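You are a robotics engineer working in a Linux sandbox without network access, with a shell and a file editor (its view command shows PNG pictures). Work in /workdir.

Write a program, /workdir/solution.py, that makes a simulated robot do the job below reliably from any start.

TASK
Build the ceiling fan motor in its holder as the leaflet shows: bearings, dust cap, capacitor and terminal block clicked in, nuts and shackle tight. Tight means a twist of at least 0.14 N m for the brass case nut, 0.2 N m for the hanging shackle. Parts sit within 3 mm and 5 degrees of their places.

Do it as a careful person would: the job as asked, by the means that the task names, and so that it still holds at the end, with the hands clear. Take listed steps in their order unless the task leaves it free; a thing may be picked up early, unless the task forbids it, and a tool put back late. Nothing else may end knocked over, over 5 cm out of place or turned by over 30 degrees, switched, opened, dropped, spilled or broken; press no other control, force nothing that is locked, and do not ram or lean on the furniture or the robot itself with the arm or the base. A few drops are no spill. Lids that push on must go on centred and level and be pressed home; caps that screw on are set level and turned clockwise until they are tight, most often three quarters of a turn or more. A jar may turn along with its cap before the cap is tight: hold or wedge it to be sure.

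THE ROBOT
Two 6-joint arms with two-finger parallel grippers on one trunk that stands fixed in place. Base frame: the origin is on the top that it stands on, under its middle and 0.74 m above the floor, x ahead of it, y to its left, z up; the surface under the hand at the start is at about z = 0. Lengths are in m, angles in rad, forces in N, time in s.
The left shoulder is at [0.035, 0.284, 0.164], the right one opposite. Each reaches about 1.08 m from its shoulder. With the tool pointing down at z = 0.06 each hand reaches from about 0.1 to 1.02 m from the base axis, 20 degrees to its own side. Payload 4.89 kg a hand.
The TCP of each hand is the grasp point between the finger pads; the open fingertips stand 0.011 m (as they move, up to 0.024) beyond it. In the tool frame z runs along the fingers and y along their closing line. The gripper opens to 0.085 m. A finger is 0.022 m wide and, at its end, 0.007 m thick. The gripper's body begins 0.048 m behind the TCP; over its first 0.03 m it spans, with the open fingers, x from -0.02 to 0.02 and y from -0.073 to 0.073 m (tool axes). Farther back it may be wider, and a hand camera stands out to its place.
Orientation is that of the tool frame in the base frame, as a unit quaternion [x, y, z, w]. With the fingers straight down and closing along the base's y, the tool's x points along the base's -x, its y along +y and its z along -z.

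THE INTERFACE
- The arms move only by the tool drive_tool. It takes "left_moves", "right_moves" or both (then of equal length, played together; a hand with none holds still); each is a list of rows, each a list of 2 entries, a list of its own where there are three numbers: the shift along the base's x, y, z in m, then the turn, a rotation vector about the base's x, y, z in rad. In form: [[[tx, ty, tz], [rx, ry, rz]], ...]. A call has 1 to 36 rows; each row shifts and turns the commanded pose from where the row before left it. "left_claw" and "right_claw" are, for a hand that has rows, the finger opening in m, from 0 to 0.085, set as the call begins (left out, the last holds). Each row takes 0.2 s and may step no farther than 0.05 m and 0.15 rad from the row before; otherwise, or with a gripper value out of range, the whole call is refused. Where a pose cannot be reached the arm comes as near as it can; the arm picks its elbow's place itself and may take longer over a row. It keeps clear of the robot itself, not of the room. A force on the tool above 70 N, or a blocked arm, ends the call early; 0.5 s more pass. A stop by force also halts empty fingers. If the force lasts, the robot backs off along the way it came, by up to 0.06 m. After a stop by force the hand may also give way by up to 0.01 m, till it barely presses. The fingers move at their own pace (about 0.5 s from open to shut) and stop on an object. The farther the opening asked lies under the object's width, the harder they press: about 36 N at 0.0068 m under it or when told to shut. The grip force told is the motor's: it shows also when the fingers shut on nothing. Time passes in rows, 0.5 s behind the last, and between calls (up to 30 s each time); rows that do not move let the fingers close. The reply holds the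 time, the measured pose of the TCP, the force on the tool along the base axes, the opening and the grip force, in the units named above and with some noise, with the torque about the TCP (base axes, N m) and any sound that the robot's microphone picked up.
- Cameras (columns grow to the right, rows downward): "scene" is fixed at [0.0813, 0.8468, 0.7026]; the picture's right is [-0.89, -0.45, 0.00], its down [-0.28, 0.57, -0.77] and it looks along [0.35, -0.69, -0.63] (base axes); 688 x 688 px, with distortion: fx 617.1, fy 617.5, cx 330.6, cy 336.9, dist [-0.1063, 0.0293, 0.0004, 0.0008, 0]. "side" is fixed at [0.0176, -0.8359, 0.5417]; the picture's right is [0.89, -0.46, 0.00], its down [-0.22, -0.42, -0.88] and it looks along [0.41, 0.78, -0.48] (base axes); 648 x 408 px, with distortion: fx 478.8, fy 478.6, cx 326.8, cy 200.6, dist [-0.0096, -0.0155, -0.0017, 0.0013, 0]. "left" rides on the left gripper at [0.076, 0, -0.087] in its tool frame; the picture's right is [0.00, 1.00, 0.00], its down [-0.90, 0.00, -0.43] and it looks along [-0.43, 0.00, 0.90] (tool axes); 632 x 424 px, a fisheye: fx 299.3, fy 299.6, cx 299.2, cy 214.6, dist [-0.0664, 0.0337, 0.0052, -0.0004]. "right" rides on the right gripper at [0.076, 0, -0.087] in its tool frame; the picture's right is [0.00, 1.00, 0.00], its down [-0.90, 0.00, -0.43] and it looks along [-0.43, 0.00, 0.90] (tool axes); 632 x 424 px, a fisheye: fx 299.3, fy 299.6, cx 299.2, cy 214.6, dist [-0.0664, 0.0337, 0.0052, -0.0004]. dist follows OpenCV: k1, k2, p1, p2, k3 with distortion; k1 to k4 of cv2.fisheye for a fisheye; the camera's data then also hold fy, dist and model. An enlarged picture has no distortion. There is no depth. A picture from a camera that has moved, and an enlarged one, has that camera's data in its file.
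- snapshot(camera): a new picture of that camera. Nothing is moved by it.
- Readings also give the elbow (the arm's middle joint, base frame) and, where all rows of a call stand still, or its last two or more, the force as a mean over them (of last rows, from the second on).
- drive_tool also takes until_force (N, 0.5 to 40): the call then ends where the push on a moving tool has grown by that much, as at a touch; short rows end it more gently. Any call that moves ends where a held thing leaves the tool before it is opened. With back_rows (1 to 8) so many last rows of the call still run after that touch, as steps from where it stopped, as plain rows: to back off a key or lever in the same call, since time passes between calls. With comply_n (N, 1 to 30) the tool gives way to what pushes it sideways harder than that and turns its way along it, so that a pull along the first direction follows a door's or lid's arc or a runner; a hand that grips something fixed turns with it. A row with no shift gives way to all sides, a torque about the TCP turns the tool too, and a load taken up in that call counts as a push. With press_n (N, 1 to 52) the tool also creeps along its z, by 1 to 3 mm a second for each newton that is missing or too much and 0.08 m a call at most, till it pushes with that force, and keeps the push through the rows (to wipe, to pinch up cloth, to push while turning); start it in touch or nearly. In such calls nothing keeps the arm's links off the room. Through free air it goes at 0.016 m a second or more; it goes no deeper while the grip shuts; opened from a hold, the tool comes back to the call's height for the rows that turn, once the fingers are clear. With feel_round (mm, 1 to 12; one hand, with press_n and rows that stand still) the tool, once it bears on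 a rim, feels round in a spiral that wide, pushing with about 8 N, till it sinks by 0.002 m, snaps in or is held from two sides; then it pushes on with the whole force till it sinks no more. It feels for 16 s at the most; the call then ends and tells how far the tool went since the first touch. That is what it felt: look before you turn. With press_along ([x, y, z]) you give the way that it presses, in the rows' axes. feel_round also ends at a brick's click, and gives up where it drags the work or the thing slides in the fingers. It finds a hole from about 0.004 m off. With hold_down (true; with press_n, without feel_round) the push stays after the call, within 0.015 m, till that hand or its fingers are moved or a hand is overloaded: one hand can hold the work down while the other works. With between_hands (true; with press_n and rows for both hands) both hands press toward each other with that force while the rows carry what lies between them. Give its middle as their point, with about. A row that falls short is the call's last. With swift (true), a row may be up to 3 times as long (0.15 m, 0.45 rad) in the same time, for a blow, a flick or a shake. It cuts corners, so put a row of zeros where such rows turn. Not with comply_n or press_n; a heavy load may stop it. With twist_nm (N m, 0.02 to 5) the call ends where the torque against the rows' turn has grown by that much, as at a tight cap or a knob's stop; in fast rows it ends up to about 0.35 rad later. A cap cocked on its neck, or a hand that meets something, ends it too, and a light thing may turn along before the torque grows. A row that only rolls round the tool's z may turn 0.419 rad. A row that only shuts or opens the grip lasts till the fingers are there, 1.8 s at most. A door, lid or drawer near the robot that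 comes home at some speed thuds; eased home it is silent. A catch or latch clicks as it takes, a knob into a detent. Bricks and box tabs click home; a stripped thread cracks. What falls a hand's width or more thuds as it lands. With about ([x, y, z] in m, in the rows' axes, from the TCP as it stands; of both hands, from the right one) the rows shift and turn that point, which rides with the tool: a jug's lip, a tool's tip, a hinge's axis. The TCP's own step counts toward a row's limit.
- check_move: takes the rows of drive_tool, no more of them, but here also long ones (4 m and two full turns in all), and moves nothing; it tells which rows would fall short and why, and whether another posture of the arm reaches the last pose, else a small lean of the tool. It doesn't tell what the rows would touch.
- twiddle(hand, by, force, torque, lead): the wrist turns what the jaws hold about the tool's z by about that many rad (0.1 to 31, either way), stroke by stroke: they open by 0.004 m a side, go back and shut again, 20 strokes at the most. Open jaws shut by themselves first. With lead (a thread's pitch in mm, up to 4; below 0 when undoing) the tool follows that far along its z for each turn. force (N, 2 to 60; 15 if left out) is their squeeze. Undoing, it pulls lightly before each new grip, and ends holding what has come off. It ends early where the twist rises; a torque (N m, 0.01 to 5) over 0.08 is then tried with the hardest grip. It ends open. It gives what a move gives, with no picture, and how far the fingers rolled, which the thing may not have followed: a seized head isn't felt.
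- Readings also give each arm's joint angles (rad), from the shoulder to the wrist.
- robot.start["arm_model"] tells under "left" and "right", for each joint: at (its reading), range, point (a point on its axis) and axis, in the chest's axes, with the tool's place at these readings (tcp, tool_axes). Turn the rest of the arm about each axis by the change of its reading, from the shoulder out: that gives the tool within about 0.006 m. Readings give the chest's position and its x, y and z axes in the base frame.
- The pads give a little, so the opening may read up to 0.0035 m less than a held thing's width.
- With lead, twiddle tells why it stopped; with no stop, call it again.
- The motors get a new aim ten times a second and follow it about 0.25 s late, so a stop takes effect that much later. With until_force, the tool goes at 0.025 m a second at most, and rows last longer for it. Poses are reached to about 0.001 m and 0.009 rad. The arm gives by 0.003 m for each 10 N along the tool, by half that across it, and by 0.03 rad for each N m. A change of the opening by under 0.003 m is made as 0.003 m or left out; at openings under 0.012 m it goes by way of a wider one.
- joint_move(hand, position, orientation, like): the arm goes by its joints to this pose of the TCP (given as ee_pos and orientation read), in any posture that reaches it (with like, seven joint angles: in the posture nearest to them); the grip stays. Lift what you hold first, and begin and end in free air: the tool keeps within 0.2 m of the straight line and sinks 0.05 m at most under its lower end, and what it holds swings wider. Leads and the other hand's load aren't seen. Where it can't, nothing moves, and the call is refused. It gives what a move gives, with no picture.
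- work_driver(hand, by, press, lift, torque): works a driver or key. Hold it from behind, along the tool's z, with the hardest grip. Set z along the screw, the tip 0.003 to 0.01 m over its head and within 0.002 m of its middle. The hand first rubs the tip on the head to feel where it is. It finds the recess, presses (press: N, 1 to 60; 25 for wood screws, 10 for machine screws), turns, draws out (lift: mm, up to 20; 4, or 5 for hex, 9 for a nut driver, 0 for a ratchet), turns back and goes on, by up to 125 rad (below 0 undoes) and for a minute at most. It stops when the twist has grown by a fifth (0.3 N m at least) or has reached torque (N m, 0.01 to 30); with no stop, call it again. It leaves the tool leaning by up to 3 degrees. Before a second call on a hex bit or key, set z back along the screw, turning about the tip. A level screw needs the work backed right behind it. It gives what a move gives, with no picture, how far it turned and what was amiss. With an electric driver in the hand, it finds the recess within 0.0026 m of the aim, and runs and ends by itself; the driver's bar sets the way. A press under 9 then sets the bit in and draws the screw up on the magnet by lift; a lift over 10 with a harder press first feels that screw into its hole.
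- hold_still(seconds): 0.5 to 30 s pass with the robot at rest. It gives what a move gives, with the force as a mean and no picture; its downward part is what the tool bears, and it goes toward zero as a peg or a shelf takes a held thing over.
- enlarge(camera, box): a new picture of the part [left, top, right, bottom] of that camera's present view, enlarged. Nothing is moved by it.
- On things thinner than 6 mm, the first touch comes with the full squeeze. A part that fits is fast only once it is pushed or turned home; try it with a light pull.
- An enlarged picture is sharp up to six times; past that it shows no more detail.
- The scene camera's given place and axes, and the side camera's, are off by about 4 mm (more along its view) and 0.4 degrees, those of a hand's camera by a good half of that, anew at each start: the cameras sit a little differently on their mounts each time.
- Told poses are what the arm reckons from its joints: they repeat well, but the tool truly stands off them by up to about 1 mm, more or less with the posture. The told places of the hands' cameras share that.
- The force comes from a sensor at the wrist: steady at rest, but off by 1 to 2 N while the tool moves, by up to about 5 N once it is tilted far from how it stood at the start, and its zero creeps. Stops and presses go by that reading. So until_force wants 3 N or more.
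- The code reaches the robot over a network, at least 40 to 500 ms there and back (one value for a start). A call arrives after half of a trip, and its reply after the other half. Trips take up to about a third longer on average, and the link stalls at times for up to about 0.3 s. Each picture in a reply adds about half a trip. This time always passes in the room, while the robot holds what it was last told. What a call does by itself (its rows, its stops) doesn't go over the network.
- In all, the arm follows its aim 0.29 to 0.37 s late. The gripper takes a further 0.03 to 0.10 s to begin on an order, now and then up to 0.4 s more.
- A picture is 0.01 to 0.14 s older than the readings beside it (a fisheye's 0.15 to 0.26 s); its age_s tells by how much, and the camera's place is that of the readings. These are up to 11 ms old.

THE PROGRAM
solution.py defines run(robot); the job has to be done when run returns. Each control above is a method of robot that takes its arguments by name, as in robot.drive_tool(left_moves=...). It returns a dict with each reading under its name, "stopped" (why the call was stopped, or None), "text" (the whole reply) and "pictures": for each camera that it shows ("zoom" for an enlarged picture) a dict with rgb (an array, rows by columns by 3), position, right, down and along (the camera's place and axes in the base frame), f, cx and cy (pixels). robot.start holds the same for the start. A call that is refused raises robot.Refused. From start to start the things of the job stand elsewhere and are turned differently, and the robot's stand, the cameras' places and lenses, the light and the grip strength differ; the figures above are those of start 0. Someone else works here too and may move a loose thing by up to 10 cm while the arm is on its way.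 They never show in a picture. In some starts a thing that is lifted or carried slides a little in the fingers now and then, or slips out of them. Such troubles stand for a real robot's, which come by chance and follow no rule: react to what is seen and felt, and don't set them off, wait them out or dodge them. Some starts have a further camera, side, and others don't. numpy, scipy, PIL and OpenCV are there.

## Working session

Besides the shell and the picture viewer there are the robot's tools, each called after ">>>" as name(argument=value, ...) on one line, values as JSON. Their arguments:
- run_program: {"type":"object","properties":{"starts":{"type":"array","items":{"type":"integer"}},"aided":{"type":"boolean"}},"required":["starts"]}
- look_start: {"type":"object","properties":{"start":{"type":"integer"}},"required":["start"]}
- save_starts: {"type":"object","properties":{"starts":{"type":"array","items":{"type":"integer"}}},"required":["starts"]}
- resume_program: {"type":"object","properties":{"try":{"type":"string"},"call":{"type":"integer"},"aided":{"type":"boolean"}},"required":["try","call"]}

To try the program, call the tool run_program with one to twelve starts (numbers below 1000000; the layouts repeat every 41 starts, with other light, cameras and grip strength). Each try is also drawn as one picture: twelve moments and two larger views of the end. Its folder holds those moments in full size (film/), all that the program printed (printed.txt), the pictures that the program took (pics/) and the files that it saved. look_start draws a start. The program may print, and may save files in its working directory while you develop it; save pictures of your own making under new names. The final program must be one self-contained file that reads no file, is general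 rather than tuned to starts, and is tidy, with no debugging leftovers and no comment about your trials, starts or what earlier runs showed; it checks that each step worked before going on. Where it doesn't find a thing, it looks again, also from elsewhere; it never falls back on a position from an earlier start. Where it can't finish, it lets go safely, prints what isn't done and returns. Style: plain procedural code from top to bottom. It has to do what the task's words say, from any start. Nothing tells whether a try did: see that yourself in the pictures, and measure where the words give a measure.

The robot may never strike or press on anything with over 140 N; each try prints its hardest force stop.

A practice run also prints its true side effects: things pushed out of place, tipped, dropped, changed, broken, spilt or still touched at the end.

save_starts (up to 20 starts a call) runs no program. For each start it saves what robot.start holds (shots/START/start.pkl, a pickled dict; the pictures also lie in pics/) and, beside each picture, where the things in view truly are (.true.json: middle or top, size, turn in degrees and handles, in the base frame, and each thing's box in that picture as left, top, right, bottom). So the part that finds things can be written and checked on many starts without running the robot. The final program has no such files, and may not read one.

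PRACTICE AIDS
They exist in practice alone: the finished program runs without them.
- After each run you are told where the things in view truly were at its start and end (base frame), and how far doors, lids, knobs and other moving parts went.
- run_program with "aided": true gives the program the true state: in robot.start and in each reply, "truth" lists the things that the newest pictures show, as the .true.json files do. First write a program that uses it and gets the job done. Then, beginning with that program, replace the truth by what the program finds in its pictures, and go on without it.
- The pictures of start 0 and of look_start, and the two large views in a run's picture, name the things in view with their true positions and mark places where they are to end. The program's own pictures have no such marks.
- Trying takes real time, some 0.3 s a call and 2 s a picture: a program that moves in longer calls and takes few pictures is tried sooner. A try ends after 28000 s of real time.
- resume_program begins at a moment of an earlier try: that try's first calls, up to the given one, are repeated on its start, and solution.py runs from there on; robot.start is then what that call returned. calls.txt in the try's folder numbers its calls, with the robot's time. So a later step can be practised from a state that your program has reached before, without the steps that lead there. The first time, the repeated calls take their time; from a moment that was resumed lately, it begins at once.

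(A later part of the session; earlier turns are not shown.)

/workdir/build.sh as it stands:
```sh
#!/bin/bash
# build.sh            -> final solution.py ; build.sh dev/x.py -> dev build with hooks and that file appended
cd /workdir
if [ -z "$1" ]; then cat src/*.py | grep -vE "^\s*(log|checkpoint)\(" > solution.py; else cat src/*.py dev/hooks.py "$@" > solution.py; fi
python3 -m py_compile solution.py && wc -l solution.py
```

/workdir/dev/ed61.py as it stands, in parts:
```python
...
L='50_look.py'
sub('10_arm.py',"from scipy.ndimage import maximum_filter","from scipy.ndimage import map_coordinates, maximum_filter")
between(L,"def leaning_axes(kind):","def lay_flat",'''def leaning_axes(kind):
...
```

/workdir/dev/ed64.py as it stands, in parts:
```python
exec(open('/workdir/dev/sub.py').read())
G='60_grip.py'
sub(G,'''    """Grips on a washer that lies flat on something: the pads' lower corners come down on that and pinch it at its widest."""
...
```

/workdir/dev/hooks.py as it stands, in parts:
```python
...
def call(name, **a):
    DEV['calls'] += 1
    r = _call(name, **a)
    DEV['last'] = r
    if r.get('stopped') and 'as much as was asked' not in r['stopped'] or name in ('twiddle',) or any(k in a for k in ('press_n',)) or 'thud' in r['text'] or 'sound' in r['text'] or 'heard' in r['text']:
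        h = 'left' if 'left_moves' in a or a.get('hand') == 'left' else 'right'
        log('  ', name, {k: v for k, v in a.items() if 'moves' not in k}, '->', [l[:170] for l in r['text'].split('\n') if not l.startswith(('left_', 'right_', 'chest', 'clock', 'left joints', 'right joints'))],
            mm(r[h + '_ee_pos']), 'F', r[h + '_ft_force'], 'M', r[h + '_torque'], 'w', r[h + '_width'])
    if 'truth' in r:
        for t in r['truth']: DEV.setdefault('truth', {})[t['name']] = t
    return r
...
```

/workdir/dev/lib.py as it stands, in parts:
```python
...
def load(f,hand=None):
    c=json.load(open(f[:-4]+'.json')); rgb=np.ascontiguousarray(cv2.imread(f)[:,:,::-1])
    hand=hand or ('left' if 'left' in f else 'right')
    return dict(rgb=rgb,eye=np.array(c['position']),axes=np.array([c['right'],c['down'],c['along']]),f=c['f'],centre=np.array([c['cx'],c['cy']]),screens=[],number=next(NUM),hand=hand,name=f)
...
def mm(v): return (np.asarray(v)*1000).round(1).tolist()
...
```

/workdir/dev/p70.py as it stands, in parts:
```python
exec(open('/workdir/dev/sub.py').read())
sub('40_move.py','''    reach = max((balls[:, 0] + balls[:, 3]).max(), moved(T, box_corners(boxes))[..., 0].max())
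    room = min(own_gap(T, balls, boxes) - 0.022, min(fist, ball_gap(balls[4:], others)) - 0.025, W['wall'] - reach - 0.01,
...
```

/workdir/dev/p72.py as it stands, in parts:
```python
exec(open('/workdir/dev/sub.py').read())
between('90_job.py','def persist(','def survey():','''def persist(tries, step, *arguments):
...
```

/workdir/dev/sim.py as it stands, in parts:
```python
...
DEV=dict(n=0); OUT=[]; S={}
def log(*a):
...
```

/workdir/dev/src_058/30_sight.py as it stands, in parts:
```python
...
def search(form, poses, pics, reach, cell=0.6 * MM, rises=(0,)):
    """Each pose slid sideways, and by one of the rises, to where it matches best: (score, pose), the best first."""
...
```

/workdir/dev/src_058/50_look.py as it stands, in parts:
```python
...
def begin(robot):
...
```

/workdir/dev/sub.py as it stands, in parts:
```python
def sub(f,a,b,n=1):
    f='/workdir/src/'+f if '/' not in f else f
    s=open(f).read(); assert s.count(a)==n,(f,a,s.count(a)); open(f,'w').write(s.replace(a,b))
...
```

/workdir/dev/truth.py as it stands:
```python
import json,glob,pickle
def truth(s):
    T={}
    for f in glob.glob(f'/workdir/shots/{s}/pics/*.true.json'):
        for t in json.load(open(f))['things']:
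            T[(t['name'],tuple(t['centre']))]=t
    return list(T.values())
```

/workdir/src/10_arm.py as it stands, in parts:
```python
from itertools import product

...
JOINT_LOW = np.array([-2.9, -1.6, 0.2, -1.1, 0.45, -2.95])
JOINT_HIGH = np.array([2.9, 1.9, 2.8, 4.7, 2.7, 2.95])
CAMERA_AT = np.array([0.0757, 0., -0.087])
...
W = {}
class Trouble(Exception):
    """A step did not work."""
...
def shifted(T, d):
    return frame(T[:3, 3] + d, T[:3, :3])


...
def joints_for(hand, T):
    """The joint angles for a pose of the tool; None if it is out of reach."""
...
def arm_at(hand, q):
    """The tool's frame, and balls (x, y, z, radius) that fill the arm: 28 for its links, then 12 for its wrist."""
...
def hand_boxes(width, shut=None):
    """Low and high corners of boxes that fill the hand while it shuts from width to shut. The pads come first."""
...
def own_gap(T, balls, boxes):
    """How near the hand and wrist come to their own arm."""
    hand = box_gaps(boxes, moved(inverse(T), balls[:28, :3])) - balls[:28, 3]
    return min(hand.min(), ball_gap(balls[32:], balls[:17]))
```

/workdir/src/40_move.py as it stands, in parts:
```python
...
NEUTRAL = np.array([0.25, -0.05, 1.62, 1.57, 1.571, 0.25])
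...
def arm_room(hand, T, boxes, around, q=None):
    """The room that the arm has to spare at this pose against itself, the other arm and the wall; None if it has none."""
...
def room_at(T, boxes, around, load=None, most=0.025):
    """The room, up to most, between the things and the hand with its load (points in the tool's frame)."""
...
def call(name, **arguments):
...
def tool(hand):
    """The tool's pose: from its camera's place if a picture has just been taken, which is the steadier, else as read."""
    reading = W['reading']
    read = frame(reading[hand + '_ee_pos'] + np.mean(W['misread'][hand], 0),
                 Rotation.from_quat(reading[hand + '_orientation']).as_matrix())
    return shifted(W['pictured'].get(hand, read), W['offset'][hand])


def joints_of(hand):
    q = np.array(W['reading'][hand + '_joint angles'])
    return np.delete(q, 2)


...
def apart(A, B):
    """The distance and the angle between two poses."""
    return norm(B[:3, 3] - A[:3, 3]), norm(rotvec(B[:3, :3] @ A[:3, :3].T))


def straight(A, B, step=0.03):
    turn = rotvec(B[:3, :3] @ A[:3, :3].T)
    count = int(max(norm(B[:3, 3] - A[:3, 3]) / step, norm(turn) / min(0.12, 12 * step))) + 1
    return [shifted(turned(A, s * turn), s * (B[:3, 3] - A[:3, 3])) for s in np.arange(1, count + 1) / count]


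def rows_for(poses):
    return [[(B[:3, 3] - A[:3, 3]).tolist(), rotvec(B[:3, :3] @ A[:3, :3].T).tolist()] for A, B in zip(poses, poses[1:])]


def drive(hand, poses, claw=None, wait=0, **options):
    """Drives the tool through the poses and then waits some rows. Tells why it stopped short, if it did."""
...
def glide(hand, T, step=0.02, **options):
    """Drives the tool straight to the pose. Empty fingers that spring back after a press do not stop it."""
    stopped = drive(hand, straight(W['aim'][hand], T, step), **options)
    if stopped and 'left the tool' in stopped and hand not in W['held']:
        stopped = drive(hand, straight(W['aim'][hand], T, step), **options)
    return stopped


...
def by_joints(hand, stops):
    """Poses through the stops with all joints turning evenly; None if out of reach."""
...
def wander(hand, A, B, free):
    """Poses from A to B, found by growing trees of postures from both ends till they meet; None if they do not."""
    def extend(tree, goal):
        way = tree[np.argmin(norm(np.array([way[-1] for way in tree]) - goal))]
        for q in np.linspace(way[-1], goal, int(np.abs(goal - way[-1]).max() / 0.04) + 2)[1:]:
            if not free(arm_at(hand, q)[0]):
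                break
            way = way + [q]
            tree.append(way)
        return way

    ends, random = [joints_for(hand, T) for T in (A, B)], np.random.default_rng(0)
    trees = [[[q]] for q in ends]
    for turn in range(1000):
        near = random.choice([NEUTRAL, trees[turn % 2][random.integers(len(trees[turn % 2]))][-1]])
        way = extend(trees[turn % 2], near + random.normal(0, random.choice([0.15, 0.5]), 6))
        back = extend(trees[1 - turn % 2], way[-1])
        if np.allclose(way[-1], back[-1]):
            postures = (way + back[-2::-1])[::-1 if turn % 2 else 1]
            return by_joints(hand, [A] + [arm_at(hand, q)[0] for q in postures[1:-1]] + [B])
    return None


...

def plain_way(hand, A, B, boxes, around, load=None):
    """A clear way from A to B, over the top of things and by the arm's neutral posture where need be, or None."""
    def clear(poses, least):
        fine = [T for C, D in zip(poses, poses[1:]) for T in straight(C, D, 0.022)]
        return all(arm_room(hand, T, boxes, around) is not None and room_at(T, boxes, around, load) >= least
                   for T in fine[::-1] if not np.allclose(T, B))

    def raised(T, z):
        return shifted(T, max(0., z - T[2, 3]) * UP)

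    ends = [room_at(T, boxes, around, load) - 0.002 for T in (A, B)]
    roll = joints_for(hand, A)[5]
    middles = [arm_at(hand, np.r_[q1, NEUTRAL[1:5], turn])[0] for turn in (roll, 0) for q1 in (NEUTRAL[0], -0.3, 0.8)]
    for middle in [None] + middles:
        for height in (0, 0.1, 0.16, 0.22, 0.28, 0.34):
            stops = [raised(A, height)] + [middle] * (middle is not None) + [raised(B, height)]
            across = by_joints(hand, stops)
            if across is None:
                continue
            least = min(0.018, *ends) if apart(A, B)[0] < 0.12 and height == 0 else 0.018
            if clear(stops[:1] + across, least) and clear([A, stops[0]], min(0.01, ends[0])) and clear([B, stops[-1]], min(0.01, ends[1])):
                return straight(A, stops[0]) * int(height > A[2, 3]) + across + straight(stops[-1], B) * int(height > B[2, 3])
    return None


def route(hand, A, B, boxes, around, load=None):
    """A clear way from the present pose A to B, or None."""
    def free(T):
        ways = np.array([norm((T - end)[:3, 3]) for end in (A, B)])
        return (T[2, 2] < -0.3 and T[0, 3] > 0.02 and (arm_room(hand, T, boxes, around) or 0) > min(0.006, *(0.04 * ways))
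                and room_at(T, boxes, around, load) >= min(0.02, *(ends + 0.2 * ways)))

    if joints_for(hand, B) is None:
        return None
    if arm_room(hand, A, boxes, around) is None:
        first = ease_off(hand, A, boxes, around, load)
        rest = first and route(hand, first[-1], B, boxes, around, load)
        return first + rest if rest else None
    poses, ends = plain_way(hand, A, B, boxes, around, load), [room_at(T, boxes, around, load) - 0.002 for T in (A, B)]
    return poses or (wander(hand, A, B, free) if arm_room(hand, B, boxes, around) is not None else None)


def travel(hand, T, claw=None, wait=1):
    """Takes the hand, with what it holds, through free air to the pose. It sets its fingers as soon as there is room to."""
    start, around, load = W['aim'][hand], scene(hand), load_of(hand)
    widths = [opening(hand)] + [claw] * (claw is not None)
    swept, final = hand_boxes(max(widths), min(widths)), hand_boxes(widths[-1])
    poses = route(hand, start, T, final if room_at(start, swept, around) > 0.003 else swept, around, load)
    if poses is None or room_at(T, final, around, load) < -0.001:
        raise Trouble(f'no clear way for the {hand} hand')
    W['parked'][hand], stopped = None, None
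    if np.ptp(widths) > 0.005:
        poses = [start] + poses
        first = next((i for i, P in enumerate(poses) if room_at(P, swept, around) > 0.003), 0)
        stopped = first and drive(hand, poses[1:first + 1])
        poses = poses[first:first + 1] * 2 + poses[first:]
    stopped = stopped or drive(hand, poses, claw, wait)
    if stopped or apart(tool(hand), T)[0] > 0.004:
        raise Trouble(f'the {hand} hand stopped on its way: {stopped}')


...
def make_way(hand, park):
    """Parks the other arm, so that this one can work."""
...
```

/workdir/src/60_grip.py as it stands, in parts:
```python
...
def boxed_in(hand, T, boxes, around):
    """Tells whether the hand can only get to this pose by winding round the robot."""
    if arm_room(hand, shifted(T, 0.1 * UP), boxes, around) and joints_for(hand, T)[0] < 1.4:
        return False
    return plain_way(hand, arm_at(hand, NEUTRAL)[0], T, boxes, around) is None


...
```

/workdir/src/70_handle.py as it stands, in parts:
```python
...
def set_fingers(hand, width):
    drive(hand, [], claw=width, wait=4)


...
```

```bash
cd /workdir && for x in 052_start41:123 052_start55:487 053_start20:116 056_start33:427 056_start33:434; do d=${x%:*}; n=${x#*:}; echo "== $x"; sed -n "$((n-2)),$((n+3))p" runs/$d/log.txt | cut -c1-170; c=$(sed -n "${n}p" runs/$d/log.txt | sed 's/^\[\([0-9]*\).*/\1/'); sed -n "$((c-4)),$((c+2))p" runs/$d/calls.txt | tr '\n' ';'; echo; python3 - <<EOF
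exec(open('/workdir/dev/lib.py').read())
JOINT_HIGH[:]=9; JOINT_LOW[:]=-9
for f in sorted(glob.glob('runs/$d/state_*recovered*')):
    s=pickle.load(open(f,'rb'))
    if 0<=s['calls']-$c<4:
        A=s['W']['aim']['right']; q=joints_for('right',A); print(f[-22:],mm(A[:3,3]),A[:3,2].round(2),q if q is None else q.round(2), 'ee',s['ee'], s['W']['parked'])
EOF
done; python3 - <<'EOF'
exec(open('/workdir/dev/lib.py').read())
for f in sorted(glob.glob('runs/058_start74/state_084*')):
    s=pickle.load(open(f,'rb')); print(f[-20:],s['ee'],s['W']['parked'],mm(s['W']['aim']['left'][:3,3]))
EOF
```

```text
== 052_start41:123
[287 787s] hover nut p094 [0.7  0.71] here [-0.4, -0.2, 0.0] [0.2, 0.1, 0.0] best [-0.4, -0.2, 0.0]
[289 794s] gripped [0.2, -0.2, 0.2] width 20.0 19.8 40.9 [ 0.7  1.9 -1.9]
[292 799s] TROUBLE the right hand stopped on its way: None
[294 802s] in hand p095 0.73 (0.72, 29, [-0.0, -0.1, -0.0], [-0.2, -0.0, 0.1]) (0.7, 31, [-1.7, -0.2, 2.6], [-0.4, 1.9, 0.2])
[296 808s] set down -0.2
[298 812s] == checkpoint recovered real 876s cpu 48s
288 791.5 s drive_tool;289 793.7 s drive_tool;290 795.8 s drive_tool;291 797.6 s drive_tool;292 799.0 s drive_tool;293 801.6 s drive_tool;294 802.1 s enlarge;
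== 052_start55:487
[1015 2711s] inspect canopy -> NOT THERE p256 0.39 [409.7, -67.0, 68.6] moved 0.0 tilt 105.8 true-est [-73.7, 47.0, 82.4]
[1015 2711s] found again canopy 0.38 [316.2, -18.3, 19.0] 90.3
[1016 2734s] TROUBLE the right hand stopped on its way: None
[1016 2734s] == checkpoint recovered real 3659s cpu 240s
[1019 2753s]    drive_tool {'right_claw': 0.085} -> ['head pan, tilt: [-0.087, 1.065]', 'heard: pop'] [236.3, -16.0, 112.0] F [1.5, 0.1, 0.7] M [-0.06, 0.14, -0.02] w 0.0
[1019 2753s] TROUBLE the right hand stopped on its way: None
1012 2708.7 s drive_tool;1013 2709.1 s enlarge;1014 2711.4 s drive_tool;1015 2711.9 s enlarge;1016 2733.5 s drive_tool;1017 2750.1 s drive_tool;1018 2750.5 s enlarge;
ate_1016_recovered.pkl [339.1, -20.0, 171.8] [ 0.   -0.02 -1.  ] [0.69 0.05 1.98 2.02 1.59 0.7 ] ee [0.3391, -0.0194, 0.172] {'right': None, 'left': 1}
ate_1019_recovered.pkl [236.3, -16.6, 111.8] [-0.    0.02 -1.  ] [0.84 0.01 2.21 2.23 1.56 0.83] ee [0.2363, -0.016, 0.112] {'right': None, 'left': 1}
== 053_start20:116
[286 632s] hover nut p095 [0.72 0.73] here [1.1, -0.2, -0.0] [0.0, 0.0, -0.4] best [1.1, -0.2, -0.0]
[288 636s] gripped [-0.1, -0.3, 0.3] width 20.0 19.8 41.1 [ 2.2 -1.   2.8]
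[291 640s] TROUBLE the right hand stopped on its way: None 
[293 644s] in hand p096 0.63 (0.68, 31, [0.2, 0.4, 0.1], [-0.1, -0.0, 0.1]) (0.68, 31, [0.0, 0.4, 0.3], [-0.2, -0.0, 0.2])
[295 649s] set down 0.2
[297 652s] == checkpoint recovered real 574s cpu 51s
287 634.7 s drive_tool;288 636.4 s drive_tool;289 638.1 s drive_tool;290 639.5 s drive_tool;291 640.4 s drive_tool;292 643.8 s drive_tool;293 643.8 s enlarge;
== 056_start33:427
[884 2405s] plan ['right', 0, 60] 1.89 -105.0
[888 2414s] sight shaft p224 0.75 [0.0, -0.2, -1.2] [-0.2, -0.3, -0.0]
[891 2436s] TROUBLE the right hand stopped on its way: None 
[891 2436s] == checkpoint recovered real 2644s cpu 182s
[898 2469s] inspect dust cap -> dust cap p226 0.86 [85.7, -256.9, 6.0] moved 0.2 tilt 0.0 
[898 2469s] located dust cap 226 0.86 [85.7, -256.9, 6.0] 0.0
887 2414.1 s drive_tool;888 2414.5 s enlarge;889 2425.4 s drive_tool;890 2433.7 s drive_tool;891 2436.0 s drive_tool;892 2446.7 s drive_tool;893 2455.0 s drive_tool;
ate_0891_recovered.pkl [-117.2, 216.2, 683.9] [-0.32  0.59 -0.74] [ 1.5   0.19  0.78  1.63  1.21 -0.32] ee [-0.1168, 0.2161, 0.6841] {'right': None, 'left': 0}
== 056_start33:434
[902 2475s] plan ['right', 0, 60] 2.89 -105.0
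[906 2484s] sight shaft p230 0.74 [-0.2, -0.0, -0.9] [-0.2, -0.2, -0.1]
[909 2511s] TROUBLE the right hand stopped on its way: None 
[909 2511s] == checkpoint recovered real 2691s cpu 188s
[914 2525s] inspect dust cap -> dust cap p232 0.86 [85.5, -257.0, 6.0] moved 0.2 tilt 0.0 
[914 2525s] located dust cap 232 0.86 [85.5, -257.0, 6.0] 0.0
905 2484.3 s drive_tool;906 2484.9 s enlarge;907 2496.0 s drive_tool;908 2504.4 s drive_tool;909 2511.2 s drive_tool;910 2520.0 s drive_tool;911 2522.5 s drive_tool;
ate_0909_recovered.pkl [-30.1, -19.1, 826.9] [-0.23  0.84 -0.49] [ 1.01 -0.37  1.03  1.53  0.88  0.08] ee [-0.0297, -0.0192, 0.8271] {'right': None, 'left': 0}
e_0846_recovered.pkl [0.5756, -0.3645, 0.4449] {'right': None, 'left': 0} [481.4, 497.3, 366.2]
e_0847_recovered.pkl [0.5843, -0.4117, 0.3101] {'right': None, 'left': 0} [481.5, 497.3, 366.1]
e_0848_recovered.pkl [0.6133, -0.4454, 0.2876] {'right': None, 'left': 0} [481.4, 497.4, 366.2]
e_0849_recovered.pkl [0.1242, -0.179, 0.1082] {'right': None, 'left': 0} [481.3, 497.3, 366.2]
```

```bash
cd /workdir && python3 - <<'EOF'
exec(open('/workdir/dev/lib.py').read())
Q=[]
for f in glob.glob('/workdir/runs/058_start*/p[0-9]*.pkl'):
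    p=pickle.load(open(f,'rb')); q=joints_for(p['hand'],p['tool'])
    if q is not None: Q.append(q)
Q=np.sort(Q,0); print(Q[[0,2,5,13,-14,-6,-3,-1]].round(2))
EOF
cat > dev/x1.py <<'EOF'
def run(robot):
    begin(robot); hand='right'
    try:
        s=pickle.load(open(glob.glob('/workdir/runs/058_start74/state_0846*')[0],'rb'))['W']
        W['case']=s['case']; W['things']=s['things']; W['surroundings'],W['wall']=s['surroundings'],s['wall']
        make_way(hand,0)
        q=np.array([0.26,0.03,1.64,1.77,2.0,0.86]); travel(hand,arm_at(hand,q)[0],claw=0.058)
        for q5 in (2.3,2.5,2.64,2.8):
            poses=[arm_at(hand,np.r_[q[:4],a,q[5]])[0] for a in np.arange(joints_of(hand)[4],q5+0.01,0.04)]
            t=robot.check_move(right_moves=rows_for([W['aim'][hand]]+poses)); 
            st=drive(hand,poses)
            T,balls=arm_at(hand,joints_of(hand))
            log(q5,st,mm(apart(tool(hand),poses[-1])[0]),joints_of(hand).round(2),mm(own_gap(T,balls,hand_boxes(0.085))),list(t),repr(t['text'][:300]))
            if st or apart(tool(hand),poses[-1])[0]>0.01:
                log(DEV['last']['text']); break
        log(drive(hand,[],claw=0.085,wait=4),joints_of(hand).round(2),mm(tool(hand)[:3,3]))
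        travel(hand,arm_at(hand,np.array([0.26,0.03,1.64,1.77,2.0,0.86]))[0])
        q=np.array([1.3,0.19,0.78,1.63,1.21,-0.32]); poses=by_joints(hand,[W['aim'][hand],arm_at(hand,q)[0]])
        log(drive(hand,poses),joints_of(hand).round(2))
        poses=straight(W['aim'][hand],shifted(W['aim'][hand],(0,0.1,0.5)),0.03)
        log(robot.check_move(right_moves=rows_for([W['aim'][hand]]+poses))['text'])
        c=W['reading']['clock']; log(drive(hand,poses),joints_of(hand).round(2),len(poses),W['reading']['clock']-c,mm(tool(hand)[:3,3]),mm(poses[-1][:3,3])); log(DEV['last']['text'][-400:])
        log(drive(hand,[],wait=4),joints_of(hand).round(2),mm(tool(hand)[:3,3]))
        log(glide(hand,shifted(W['aim'][hand],(0,0,-0.1))),joints_of(hand).round(2),mm(tool(hand)[:3,3]))
    except Exception: log('FATAL', traceback.format_exc())
EOF
./build.sh dev/go2.py dev/x1.py; grep -n "class\|def " dev/sim.py
```

```text
[[-1.35 -0.91  0.45  0.54  0.67 -2.84]
 [-1.02 -0.86  0.48  0.56  0.68 -2.79]
 [-0.93 -0.84  0.51  0.57  0.69 -2.79]
 [-0.73 -0.77  0.73  0.68  0.76 -2.72]
 [ 1.07  0.95  2.65  3.29  2.22  2.85]
 [ 1.11  0.99  2.66  3.58  2.36  2.91]
 [ 1.14  1.06  2.67  3.85  2.42  2.92]
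 [ 1.71  1.13  2.75  4.02  2.56  2.93]]
2809 solution.py
5:def log(*a):
14:def checkpoint(n): pass
16:def route(hand,A,B,boxes,around,load=None):
20:def reading():
28:def call(name,**a):
38:def photo(hand,p,size): return dict(eye=moved(S[hand],CAMERA_AT),hand=hand)
39:def measure_bench(*a): pass
40:def find(wanted,pics,things): return [dict(S['things'][0],score=.8)] if wanted==['case'] else []
41:def measure_mount(h,pics): OUT.extend([f'cal{len(pics)}']*(len(pics)<6)); return S['things'][0]['T']
42:def add_found(wanted,pics): OUT.extend([f'survey{len(pics)}']*(len(pics)<8)); W['things']+=[dict(t) for t in S['things'][2:]]
43:def inspect(t): close_ups(t,form_of(t)['size']+0.016); return True
44:def measure(t,pics,rises=0): return .8
45:def look_again(*a): pass
46:def look_in_hand(*a): return False
47:def holding(h): pass
48:def gripping(*a): return True
49:def shut_on(h,k,w): w=w['width']; S.update(solid=w,worker=h,rolled=0); set_fingers(h,0); S['solid']=w*(k in THREADS)
50:def lower(hand,T,force=5,step=0.002):
52:def slide_on(hand,kind,target,yaw):
55:def make_fast(h,t): _make_fast(h,t); S['solid']=0
57:def wind_up(h,room): _wind_up(h,min(room,2.4)); OUT.extend([f'room{room:.1f}']*(room<2.6)); return .3
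58:def layout(seed):
84:def simulate(seed):
```

>>> run_program(starts=[74])

```text
start 74: the program ran to its end; ended at 25 s after 13 calls; force stops 1, the hardest at 492 N; side effects: none; picture: runs/061_start74/film.png
truly, at the start (base frame, m): bright rotor ring middle [0.282, 0.41, 0.01], turned -95.0 degrees; rewound stator middle [0.378, -0.131, 0.082], turned -80.0 degrees; brass spacer middle [0.397, -0.379, 0.007], turned -145.0 degrees; small copper-brown cover middle [0.368, 0.244, 0.019], turned -91.0 degrees; case washer middle [0.393, -0.245, 0.021], turned -80.0 degrees; case washer middle [0.401, -0.29, 0.021], turned -80.0 degrees; case washer middle [0.408, -0.336, 0.021], turned -80.0 degrees; blue carrier plate middle [0.121, 0.007, 0.014], turned 89.0 degrees; black rubber sleeve middle [0.157, -0.166, 0.014], turned 93.0 degrees; copper-brown canopy middle [0.157, 0.195, 0.034], turned 71.0 degrees; red-sealed bearing middle [0.225, -0.273, 0.005], turned 10.0 degrees; brass case nut middle [0.278, -0.316, 0.01], turned -57.0 degrees; brass case nut middle [0.438, -0.25, 0.022], turned 6.0 degrees; brass case nut middle [0.252, -0.076, 0.01], turned 9.0 degrees; blue-sealed bearing middle [0.277, -0.213, 0.006], turned -38.0 degrees; steel dust cap middle [0.086, -0.257, 0.006], turned -75.0 degrees
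truly, at the end (base frame, m): bright rotor ring middle [0.282, 0.41, 0.01], turned -95.0 degrees; rewound stator middle [0.378, -0.131, 0.082], turned -80.0 degrees; brass spacer middle [0.397, -0.379, 0.007], turned -145.0 degrees; small copper-brown cover middle [0.368, 0.244, 0.019], turned -91.0 degrees; case washer middle [0.393, -0.245, 0.021], turned -80.0 degrees; case washer middle [0.401, -0.29, 0.021], turned -80.0 degrees; case washer middle [0.408, -0.336, 0.021], turned -80.0 degrees; blue carrier plate middle [0.121, 0.007, 0.014], turned 89.0 degrees; black rubber sleeve middle [0.157, -0.166, 0.014], turned 93.0 degrees; copper-brown canopy middle [0.157, 0.195, 0.034], turned 71.0 degrees; red-sealed bearing middle [0.225, -0.273, 0.005], turned 10.0 degrees; brass case nut middle [0.278, -0.316, 0.01], turned -57.0 degrees; brass case nut middle [0.438, -0.25, 0.022], turned 6.0 degrees; brass case nut middle [0.252, -0.076, 0.01], turned 9.0 degrees; blue-sealed bearing middle [0.277, -0.213, 0.006], turned -38.0 degrees; steel dust cap middle [0.086, -0.257, 0.006], turned -75.0 degrees
```

```bash
cd /workdir && cut -c1-420 runs/061_start74/log.txt
```

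```text
[4 13s] 2.3 None 0.4 [0.26 0.03 1.64 1.78 2.28 0.85] 85.7 ['stopped', 'text', 'every row is in reach', 'pictures'] 'every row is in reach'
[5 15s] 2.5 None 0.1 [0.26 0.03 1.64 1.77 2.48 0.86] 67.1 ['stopped', 'text', 'every row is in reach', 'pictures'] 'every row is in reach'
[6 17s] 2.64 None 1.7 [0.26 0.03 1.64 1.76 2.63 0.86] 55.2 ['stopped', 'text', 'every row is in reach', 'pictures'] 'every row is in reach'
[7 18s] 2.8 None 37.6 [0.26 0.03 1.64 1.77 2.63 0.86] 55.1 ['stopped', 'text', 'right hand would fall short', 'pictures'] "right hand would fall short: row 2, 3, 4, 5 (row 2: the arm would meet the robot's body; short by 0.007 m and 0.035 rad; no clear posture reaches the last pose from here; it does with the tool turned by [0.017, 0.105, -0.244] rad about the base axes)"
[7 18s] clock: 18.5
left_ee_pos: [0.4803, 0.4978, 0.3658]
left_orientation: [-0.246, 0.969, 0.0, -0.001]
left_ft_force: [0.4, -0.4, -0.5]
left_torque: [0.07, 0.0, 0.0]
left_width: 0.0853
left_grasp_force: 0.1
left_joint angles: [-0.503, -0.201, 0.0, 1.7, 1.497, 1.571, -0.003]
left_elbow: [-0.011, 0.373, 0.5809]
right_ee_pos: [0.5766, -0.3638, 0.4431]
right_orientation: [0.28, 0.815, -0.406, 0.304]
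right_ft_force: [0.3, 0.5, -0.5]
right_torque: [-0.12, -0.09, -0.1]
right_width: 0.058
right_grasp_force: 0.2
right_joint angles: [0.257, 0.03, 0.0, 1.637, 1.766, 2.632, 0.862]
right_elbow: [0.0702, -0.41, 0.589]
right hand out of reach, approached as far as the arm can: row 2 (row 2: the arm would meet the robot's body; short by 0.007 m and 0.035 rad)
right joints allow a turn about the tool's z of: [2.094, -3.84]
chest position: [0.0001, -0.0001, 0.1639]
chest axes: [[1.0, 0.0, 0.0], [0.0, 1.0, 0.0], [0.0, 0.0, 1.0]]
[8 21s]    drive_tool {'right_claw': 0.085} -> ['stops so far: 1, the hardest at 492 N', 'stopped in row 2 (right hand): the force on the tool passed its limit at 492 N (the readings are from after the stop); the commanded pose is now the measured one'] [623.1, -427.9, 249.7] F [34.9, -76.8, 1.9] M [3.9, 2.25, 2.3] w 0.0512
[8 21s] stopped in row 2 (right hand): the force on the tool passed its limit at 492 N (the readings are from after the stop); the commanded pose is now the measured one [0.17 0.39 1.88 2.12 2.98 0.88] [622.6, -426.7, 249.7]
[9 25s] FATAL Traceback (most recent call last):
  File "solution.py", line 2801, in run
    travel(hand,arm_at(hand,np.array([0.26,0.03,1.64,1.77,2.0,0.86]))[0])
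    ~~~~~~^^^^^^^^^^^^^^^^^^^^^^^^^^^^^^^^^^^^^^^^^^^^^^^^^^^^^^^^^^^^^^^
  File "solution.py", line 1071, in travel
    raise Trouble(f'the {hand} hand stopped on its way: {stopped}')
<run_path>.Trouble: the right hand stopped on its way: None
```

```bash
cd /workdir && cat > dev/x1.py <<'EOF'
import re
def run(robot):
    begin(robot); hand='right'
    try:
        s=pickle.load(open(glob.glob('/workdir/runs/058_start74/state_0846*')[0],'rb'))['W']
        W['case']=s['case']; W['things']=s['things']; W['surroundings'],W['wall']=s['surroundings'],s['wall']
        make_way(hand,0)
        q=np.array([0.26,0.03,1.64,1.77,2.0,0.86]); travel(hand,arm_at(hand,q)[0],claw=0.085)
        t0=time.time()
        for q4 in (1.0,1.77,2.6,3.4):
          out=[]
          for q6 in (-2.8,-2,-1.2,-0.4,0,0.4,1.2,2,2.8):
            a=np.r_[q[:3],q4,2.0,q6]; fives=np.arange(2.2,2.8,0.04)
            poses=[arm_at(hand,q+(a-q)*s)[0] for s in np.linspace(0,1,13)[1:]]+[arm_at(hand,np.r_[a[:4],f,q6])[0] for f in fives]
            t=robot.check_move(right_moves=rows_for([W['aim'][hand]]+poses))['text']; m=re.search(r'\(row (\d+)',t)
            if m and int(m.group(1))>12:
                f=fives[int(m.group(1))-13]; T,balls=arm_at(hand,np.r_[a[:4],f,q6]); out.append((q6,round(float(f),2),round(1000*own_gap(T,balls,hand_boxes(0.085)))))
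            else: out.append((q6,m and m.group(1)))
          log(q4,out)
        log('per check',(time.time()-t0)/36)
        set_fingers(hand,0.058)
        poses=[W['aim'][hand]]+[arm_at(hand,np.r_[q[:4],a,q[5]])[0] for a in np.arange(2.04,2.93,0.04)]
        r=robot.drive_tool(right_moves=rows_for(poses)); log(len(poses),r['clock']-W['reading']['clock'],r['right_joint angles'],[l for l in r['text'].split('\n') if 'reach' in l],list(r))
        back=rows_for([arm_at(hand,np.r_[q[:4],a,q[5]])[0] for a in np.arange(2.63,2.2,-0.04)])
        r=robot.drive_tool(right_moves=back); log(len(back),r['stopped'],r['right_joint angles'],[l for l in r['text'].split('\n') if 'reach' in l])
    except Exception: log('FATAL', traceback.format_exc())
EOF
./build.sh dev/go2.py dev/x1.py; sed -n 14,38p dev/sim.py
```

```text
2810 solution.py
def checkpoint(n): pass
_route=route
def route(hand,A,B,boxes,around,load=None):
    t=time.time(); r=_route(hand,A,B,boxes,around,load); S['route']=max(S.get('route',0),time.time()-t)
    if r is None: S['fail']=(hand,A,B,boxes,around,load)
    return r
def reading():
    r=dict(text='',stopped=None)
    for h in HANDS:
        T=S[h]; q=joints_for(h,T)
        if q is None: OUT.append(f"UNREACH {S['part']} {mm(T[:3,3])}"); q=S[h+'q']
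        S[h+'q']=q
        r.update({h+'_ee_pos':T[:3,3].copy(),h+'_orientation':Rotation.from_matrix(T[:3,:3]).as_quat(),h+'_joint angles':np.insert(q,2,0),h+'_width':S[h+'w'],h+'_grasp_force':30,h+'_ft_force':[0,0,0],h+'_torque':[0,0,0.25*(S['rolled']>8)*(S[h+'w']<0.021)]})
    return r
def call(name,**a):
    for h in HANDS:
        if h+'_claw' in a: S[h+'w']=max(a[h+'_claw'],S['solid']*(h==S.get('worker')))
        for t,r in a.get(h+'_moves',()):
            roll_=norm(np.cross(r,S[h][:3,2]))<0.01
            if norm(np.array(t))>0.05 or norm(np.array(r))>(0.419 if roll_ else 0.15): OUT.append(f"ROW {S['part']} {np.round(t,3)} {np.round(r,2)}")
            S[h]=shifted(turned(S[h],np.array(r,float)),np.array(t,float)); S['rows']+=1
            if 'twist_nm' in a: S['rolled']+=norm(np.array(r))
            if joints_for(h,S[h]) is None: OUT.append(f"unreach {S['part']} {mm(S[h][:3,3])}"); break
    W['reading']=reading(); return W['reading']
def photo(hand,p,size): return dict(eye=moved(S[hand],CAMERA_AT),hand=hand)
```

>>> run_program(starts=[74])

```text
start 74: the program ran to its end; ended at 23 s after 42 calls; force stops 0; side effects: none; picture: runs/062_start74/film.png
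truly, at the start (base frame, m): bright rotor ring middle [0.282, 0.41, 0.01], turned -95.0 degrees; rewound stator middle [0.378, -0.131, 0.082], turned -80.0 degrees; brass spacer middle [0.397, -0.379, 0.007], turned -145.0 degrees; small copper-brown cover middle [0.368, 0.244, 0.019], turned -91.0 degrees; case washer middle [0.393, -0.245, 0.021], turned -80.0 degrees; case washer middle [0.401, -0.29, 0.021], turned -80.0 degrees; case washer middle [0.408, -0.336, 0.021], turned -80.0 degrees; blue carrier plate middle [0.121, 0.007, 0.014], turned 89.0 degrees; black rubber sleeve middle [0.157, -0.166, 0.014], turned 93.0 degrees; copper-brown canopy middle [0.157, 0.195, 0.034], turned 71.0 degrees; red-sealed bearing middle [0.225, -0.273, 0.005], turned 10.0 degrees; brass case nut middle [0.278, -0.316, 0.01], turned -57.0 degrees; brass case nut middle [0.438, -0.25, 0.022], turned 6.0 degrees; brass case nut middle [0.252, -0.076, 0.01], turned 9.0 degrees; blue-sealed bearing middle [0.277, -0.213, 0.006], turned -38.0 degrees; steel dust cap middle [0.086, -0.257, 0.006], turned -75.0 degrees
truly, at the end (base frame, m): bright rotor ring middle [0.282, 0.41, 0.01], turned -95.0 degrees; rewound stator middle [0.378, -0.131, 0.082], turned -80.0 degrees; brass spacer middle [0.397, -0.379, 0.007], turned -145.0 degrees; small copper-brown cover middle [0.368, 0.244, 0.019], turned -91.0 degrees; case washer middle [0.393, -0.245, 0.021], turned -80.0 degrees; case washer middle [0.401, -0.29, 0.021], turned -80.0 degrees; case washer middle [0.408, -0.336, 0.021], turned -80.0 degrees; blue carrier plate middle [0.121, 0.007, 0.014], turned 89.0 degrees; black rubber sleeve middle [0.157, -0.166, 0.014], turned 93.0 degrees; copper-brown canopy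 middle [0.157, 0.195, 0.034], turned 71.0 degrees; red-sealed bearing middle [0.225, -0.273, 0.005], turned 10.0 degrees; brass case nut middle [0.278, -0.316, 0.01], turned -57.0 degrees; brass case nut middle [0.438, -0.25, 0.022], turned 6.0 degrees; brass case nut middle [0.252, -0.076, 0.01], turned 9.0 degrees; blue-sealed bearing middle [0.277, -0.213, 0.006], turned -38.0 degrees; steel dust cap middle [0.086, -0.257, 0.006], turned -75.0 degrees
```

```bash
cd /workdir && cut -c1-700 runs/062_start74/log.txt
```

```text
[3 10s] 1.0 [(-2.8, None), (-2, 2.64, 31), (-1.2, None), (-0.4, None), (0, None), (0.4, None), (1.2, 2.64, 32), (2, None), (2.8, None)]
[3 10s] 1.77 [(-2.8, None), (-2, 2.6, 60), (-1.2, None), (-0.4, None), (0, None), (0.4, None), (1.2, 2.6, 59), (2, None), (2.8, None)]
[3 10s] 2.6 [(-2.8, None), (-2, 2.56, 66), (-1.2, None), (-0.4, None), (0, None), (0.4, None), (1.2, 2.56, 66), (2, None), (2.8, None)]
[3 10s] 3.4 [(-2.8, None), (-2, 2.64, 40), (-1.2, None), (-0.4, None), (0, None), (0.4, None), (1.2, 2.64, 42), (2, None), (2.8, None)]
[3 10s] per check 0.1542952921655443
[4 16s] 24 4.200000000000001 [0.257, 0.026, 0.0, 1.644, 1.78, 2.63, 0.846] ["right hand out of reach, approached as far as the arm can: row 17 (row 17: the arm would meet the robot's body; short by 0.01 m and 0.035 rad)"] ['stopped', 'text', 'clock', 'left_ee_pos', 'left_orientation', 'left_ft_force', 'left_torque', 'left_width', 'left_grasp_force', 'left_joint angles', 'left_elbow', 'right_ee_pos', 'right_orientation', 'right_ft_force', 'right_torque', 'right_width', 'right_grasp_force', 'right_joint angles', 'right_elbow', 'right hand out of reach, approached as far as the arm can', "right joints allow a turn about the tool's z of", 'chest position', 'chest axes', 'pictures']
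[4 16s] 10 None [0.26, 0.03, 0.0, 1.641, 1.77, 2.234, 0.859] []
```

```bash
cd /workdir && python3 - <<'EOF'
exec(open('dev/sub.py').read())
sub('10_arm.py','JOINT_HIGH = np.array([2.9, 1.9, 2.8, 4.7, 2.7, 2.95])','JOINT_HIGH = np.array([2.9, 1.9, 2.8, 4.7, 2.48, 2.95])')
sub('10_arm.py','from itertools import product','from itertools import islice, product')
sub('40_move.py','''def plain_way(hand, A, B, boxes, around, load=None):
    """A clear way from A to B, over the top of things and by the arm's neutral posture where need be, or None."""''','''def plain_ways(hand, A, B, boxes, around, load=None):
    """Clear ways from A to B: straight, over the top of things, or by way of the arm's neutral posture."""''')
sub('40_move.py','''                return straight(A, stops[0]) * int(height > A[2, 3]) + across + straight(stops[-1], B) * int(height > B[2, 3])
    return None
''','''                yield straight(A, stops[0]) * int(height > A[2, 3]) + across + straight(stops[-1], B) * int(height > B[2, 3])


def in_reach(hand, poses):
    """Asks the robot whether the arm can follow the poses."""
    every = len(poses) // 35 + 1
    rows = rows_for([W['aim'][hand], *poses[every - 1:-1:every], poses[-1]])
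    text = call('check_move', **{hand + '_moves': rows})['text']
    if 'fall short' in text: log('CHECK', hand, len(rows), mm(poses[-1][:3, 3]), text)
    return 'fall short' not in text
''')
sub('40_move.py','''        return (T[2, 2] < -0.3 and T[0, 3] > 0.02 and (arm_room(hand, T, boxes, around) or 0) > min(0.006, *(0.04 * ways))
''','''        return (T[2, 2] < -0.3 and T[0, 3] > 0.02 and T[2, 3] < 0.5
                and (arm_room(hand, T, boxes, around) or 0) > min(0.006, *(0.04 * ways))
''')
sub('40_move.py','''    poses, ends = plain_way(hand, A, B, boxes, around, load), [room_at(T, boxes, around, load) - 0.002 for T in (A, B)]
    return poses or (wander(hand, A, B, free) if arm_room(hand, B, boxes, around) is not None else None)
''','''    for poses in islice(plain_ways(hand, A, B, boxes, around, load), 12):
        if in_reach(hand, poses):
            return poses
    ends = [room_at(T, boxes, around, load) - 0.002 for T in (A, B)]
    poses = wander(hand, A, B, free) if arm_room(hand, B, boxes, around) is not None else None
    return poses if poses and in_reach(hand, poses) else None
''')
sub('40_move.py','np.random.default_rng(0)',"np.random.default_rng(W['taken'])")
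sub('40_move.py','''    W['parked'][hand], stopped = None, None
    if np.ptp(widths) > 0.005:
        poses = [start] + poses
''','''    W['parked'][hand], stopped, way = None, None, [start] + poses
    if np.ptp(widths) > 0.005:
        poses = way
''')
sub('40_move.py','''    if stopped or apart(tool(hand), T)[0] > 0.004:
        raise Trouble(f'the {hand} hand stopped on its way: {stopped}')
''','''    if "robot's body" in W['reading']['text']:
        retrace(hand, way)
        raise Trouble(f'the {hand} hand came too near the robot')
    if stopped or apart(tool(hand), T)[0] > 0.004:
        raise Trouble(f'the {hand} hand stopped on its way: {stopped}')
''')
sub('40_move.py','''def travel(hand, T, claw=None, wait=1):''','''def retrace(hand, way):
    """Goes back a little along the way that the tool came."""
    W['aim'][hand] = tool(hand)
    nearest = int(np.argmin([np.dot(apart(T, tool(hand)), (1, 0.3)) for T in way]))
    for T in way[max(0, nearest - 3):nearest][::-1]:
        glide(hand, T)


def travel(hand, T, claw=None, wait=1):''')
sub('60_grip.py','''    return plain_way(hand, arm_at(hand, NEUTRAL)[0], T, boxes, around) is None
''','''    return next(plain_ways(hand, arm_at(hand, NEUTRAL)[0], T, boxes, around), None) is None
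''')
s=open('src/40_move.py').read().replace("    if 'fall short' in text: log('CHECK', hand, len(rows), mm(poses[-1][:3, 3]), text)\n","").replace("""    text = call('check_move', **{hand + '_moves': rows})['text']
    return 'fall short' not in text
""","""    return 'fall short' not in call('check_move', **{hand + '_moves': rows})['text']
""")
open('src/40_move.py','w').write(s)
s=open('dev/sim.py').read().replace("def call(name,**a):\n","def call(name,**a):\n    if name=='check_move':\n        if len(list(a.values())[0])>36: OUT.append('LONG')\n        return dict(text='every row is in reach')\n",1)
open('dev/sim.py','w').write(s)
s=open('dev/hooks.py').read().replace("    DEV['last'] = r\n","    if name == 'check_move':\n        if 'fall short' in r['text']: log('CHECK', r['text'])\n        return r\n    DEV['last'] = r\n",1)
open('dev/hooks.py','w').write(s)
EOF
grep -l "out of reach" runs/05[2-8]*/log.txt | head; cat build.sh; tail -12 dev/sim.py; time N=200 python3 dev/sim.py 0-3 | grep -v "is fitted" | cut -c1-250
```

```text
runs/055_start20/log.txt
#!/bin/bash
# build.sh            -> final solution.py ; build.sh dev/x.py -> dev build with hooks and that file appended
cd /workdir
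if [ -z "$1" ]; then cat src/*.py | grep -vE "^\s*(log|checkpoint)\(" > solution.py; else cat src/*.py dev/hooks.py "$@" > solution.py; fi
python3 -m py_compile solution.py && wc -l solution.py
                t.update(T=seat(k,target_for(k),FITS[k][5]),loose=False)
            slow=max(slow,time.time()-t1)
        S['part']='end'; persist(2,withdraw)
    except (Lost,Trouble) as e: OUT.append(f'FATAL {e}')
    except Exception: OUT.append(traceback.format_exc())
    out=[o for i,o in enumerate(OUT) if i==0 or o!=OUT[i-1] and not(o.startswith('unreach') and OUT[i-1].startswith('unreach'))]
    mv=[o[3:6] for o in out if o.startswith('mv')]
    print(seed,mm(th[0]['T'][:2,3]),f"{time.time()-t0:.0f}s/{slow:.0f}",S['hands'],'mv:'+','.join(mv),' | '.join(o for o in out if not o.startswith('mv'))[:int(os.environ.get('N',500))],flush=True)
if __name__=='__main__':
    for a in sys.argv[1:]:
        a=list(map(int,a.split('-')))
        for s in range(a[0],a[-1]+1): simulate(s)
0 [365.0, 29.3] 30s/6 rlrrlrrrrrrrrlrlrlr mv:red,nut,ter,sha 
1 [366.2, -24.1] 32s/5 rlrrlrrrlrrrrrrlrlr mv:red,spa,nut,sha 
2 [368.5, -19.2] 32s/5 rlrrlrrrllrrrlrlrrr mv:nut,sha 
3 [367.4, -19.9] 28s/5 rlrrlrrrrrrrrlrlrlr mv:nut,sha DRAG ('nut', np.float64(0.3), 'right')
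real	2m2.073s
user	1m57.057s
sys	0m4.954s
```

```bash
cd /workdir && cp -r src dev/src_063 && ./build.sh && grep -nE "DEV|\bmm\(|\bdeg\(|traceback|\blog\(|checkpoint|open\(|pickle|truth|#.*(start|trial|run )" solution.py; python3 -m pyflakes solution.py 2>&1 | head; python3 - <<'EOF'
import ast,builtins,re,symtable
src=open('/workdir/solution.py').read(); t=ast.parse(src)
top={n.name for n in t.body if isinstance(n,(ast.FunctionDef,ast.ClassDef))}
for n in t.body:
    if isinstance(n,ast.Assign):
        for x in ast.walk(n.targets[0]):
            if isinstance(x,ast.Name): top.add(x.id)
    if isinstance(n,(ast.Import,ast.ImportFrom)): top|={a.asname or a.name for a in n.names}
loads={x.id for x in ast.walk(t) if isinstance(x,ast.Name) and isinstance(x.ctx,ast.Load)}
print('unused top',top-loads)
def walk(s):
    for y in s.get_symbols():
        if y.is_global() and y.is_referenced() and y.get_name() not in top and not hasattr(builtins,y.get_name()): print('undefined',s.get_name(),y.get_name())
    for c in s.get_children(): walk(c)
walk(symtable.symtable(src,'s','exec'))
for f in t.body:
    if isinstance(f,ast.FunctionDef):
        st={x.id for x in ast.walk(f) if isinstance(x,ast.Name) and isinstance(x.ctx,ast.Store)}|{a.arg for a in f.args.args}
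        ld={x.id for x in ast.walk(f) if isinstance(x,ast.Name) and isinstance(x.ctx,ast.Load)}
        if st-ld-{'_'}: print('unused in',f.name,st-ld-{'_'})
print(max(map(len,src.split('\n'))), sum(len(l)>130 for l in src.split('\n')))
EOF
grep -n "#" solution.py | grep -v -- "-----" | cut -c1-170; head -12 solution.py
```

```text
2693 solution.py
424:    return np.stack([np.log(r + g + b), np.log(r / g), np.log(g / b)], -1)
python3.13: No module named pyflakes
unused top {'run'}
undefined top a
undefined top q1
undefined top z
undefined top i
undefined top j
undefined top k
unused in spill {'uv'}
146 12
251:# Each paint's ranges of log brightness, log red/green and log green/blue, against those of the bench top.
583:# Of each kind: the paint that gives it away, that paint's spread and height in mm, and the ways it can lie.
584:# A way comes with the turn in degrees after which it looks the same, and a handicap if it shows little detail.
608:# The work place as it stands round the holder: the bench from its edge to the tape, the leaflet and the wall.
1587:# Of each part, in mm: half its width at the grip, the stretch of its height that the pads may touch and how low they
1588:# may reach as it is fitted. Then in degrees the least, the best and the greatest lean of the hand for fitting it.
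2061:# Of each part: what it goes onto and, as heights of its foot over that thing's origin in mm, from where it is lowered,
2062:# where it may catch on the way, below which it may be let go, how low the hand must be able to take it, and its home.
2080:# Parts that must not be felt into place: rubbing on the shaft's end, they would lever the parts below out of their seats.
2083:# Parts that click in: the fingers' opening for pressing on them and the height of their top, in mm.
2086:# Parts that screw on, and the twist in N m that makes them tight.
from itertools import islice, product

import cv2
import numpy as np
from scipy.ndimage import map_coordinates, maximum_filter
from scipy.spatial import cKDTree
from scipy.spatial.transform import Rotation

MM = 0.001
UP = np.array([0., 0., 1.])
HANDS = ('right', 'left')
OTHER = {'left': 'right', 'right': 'left'}
```

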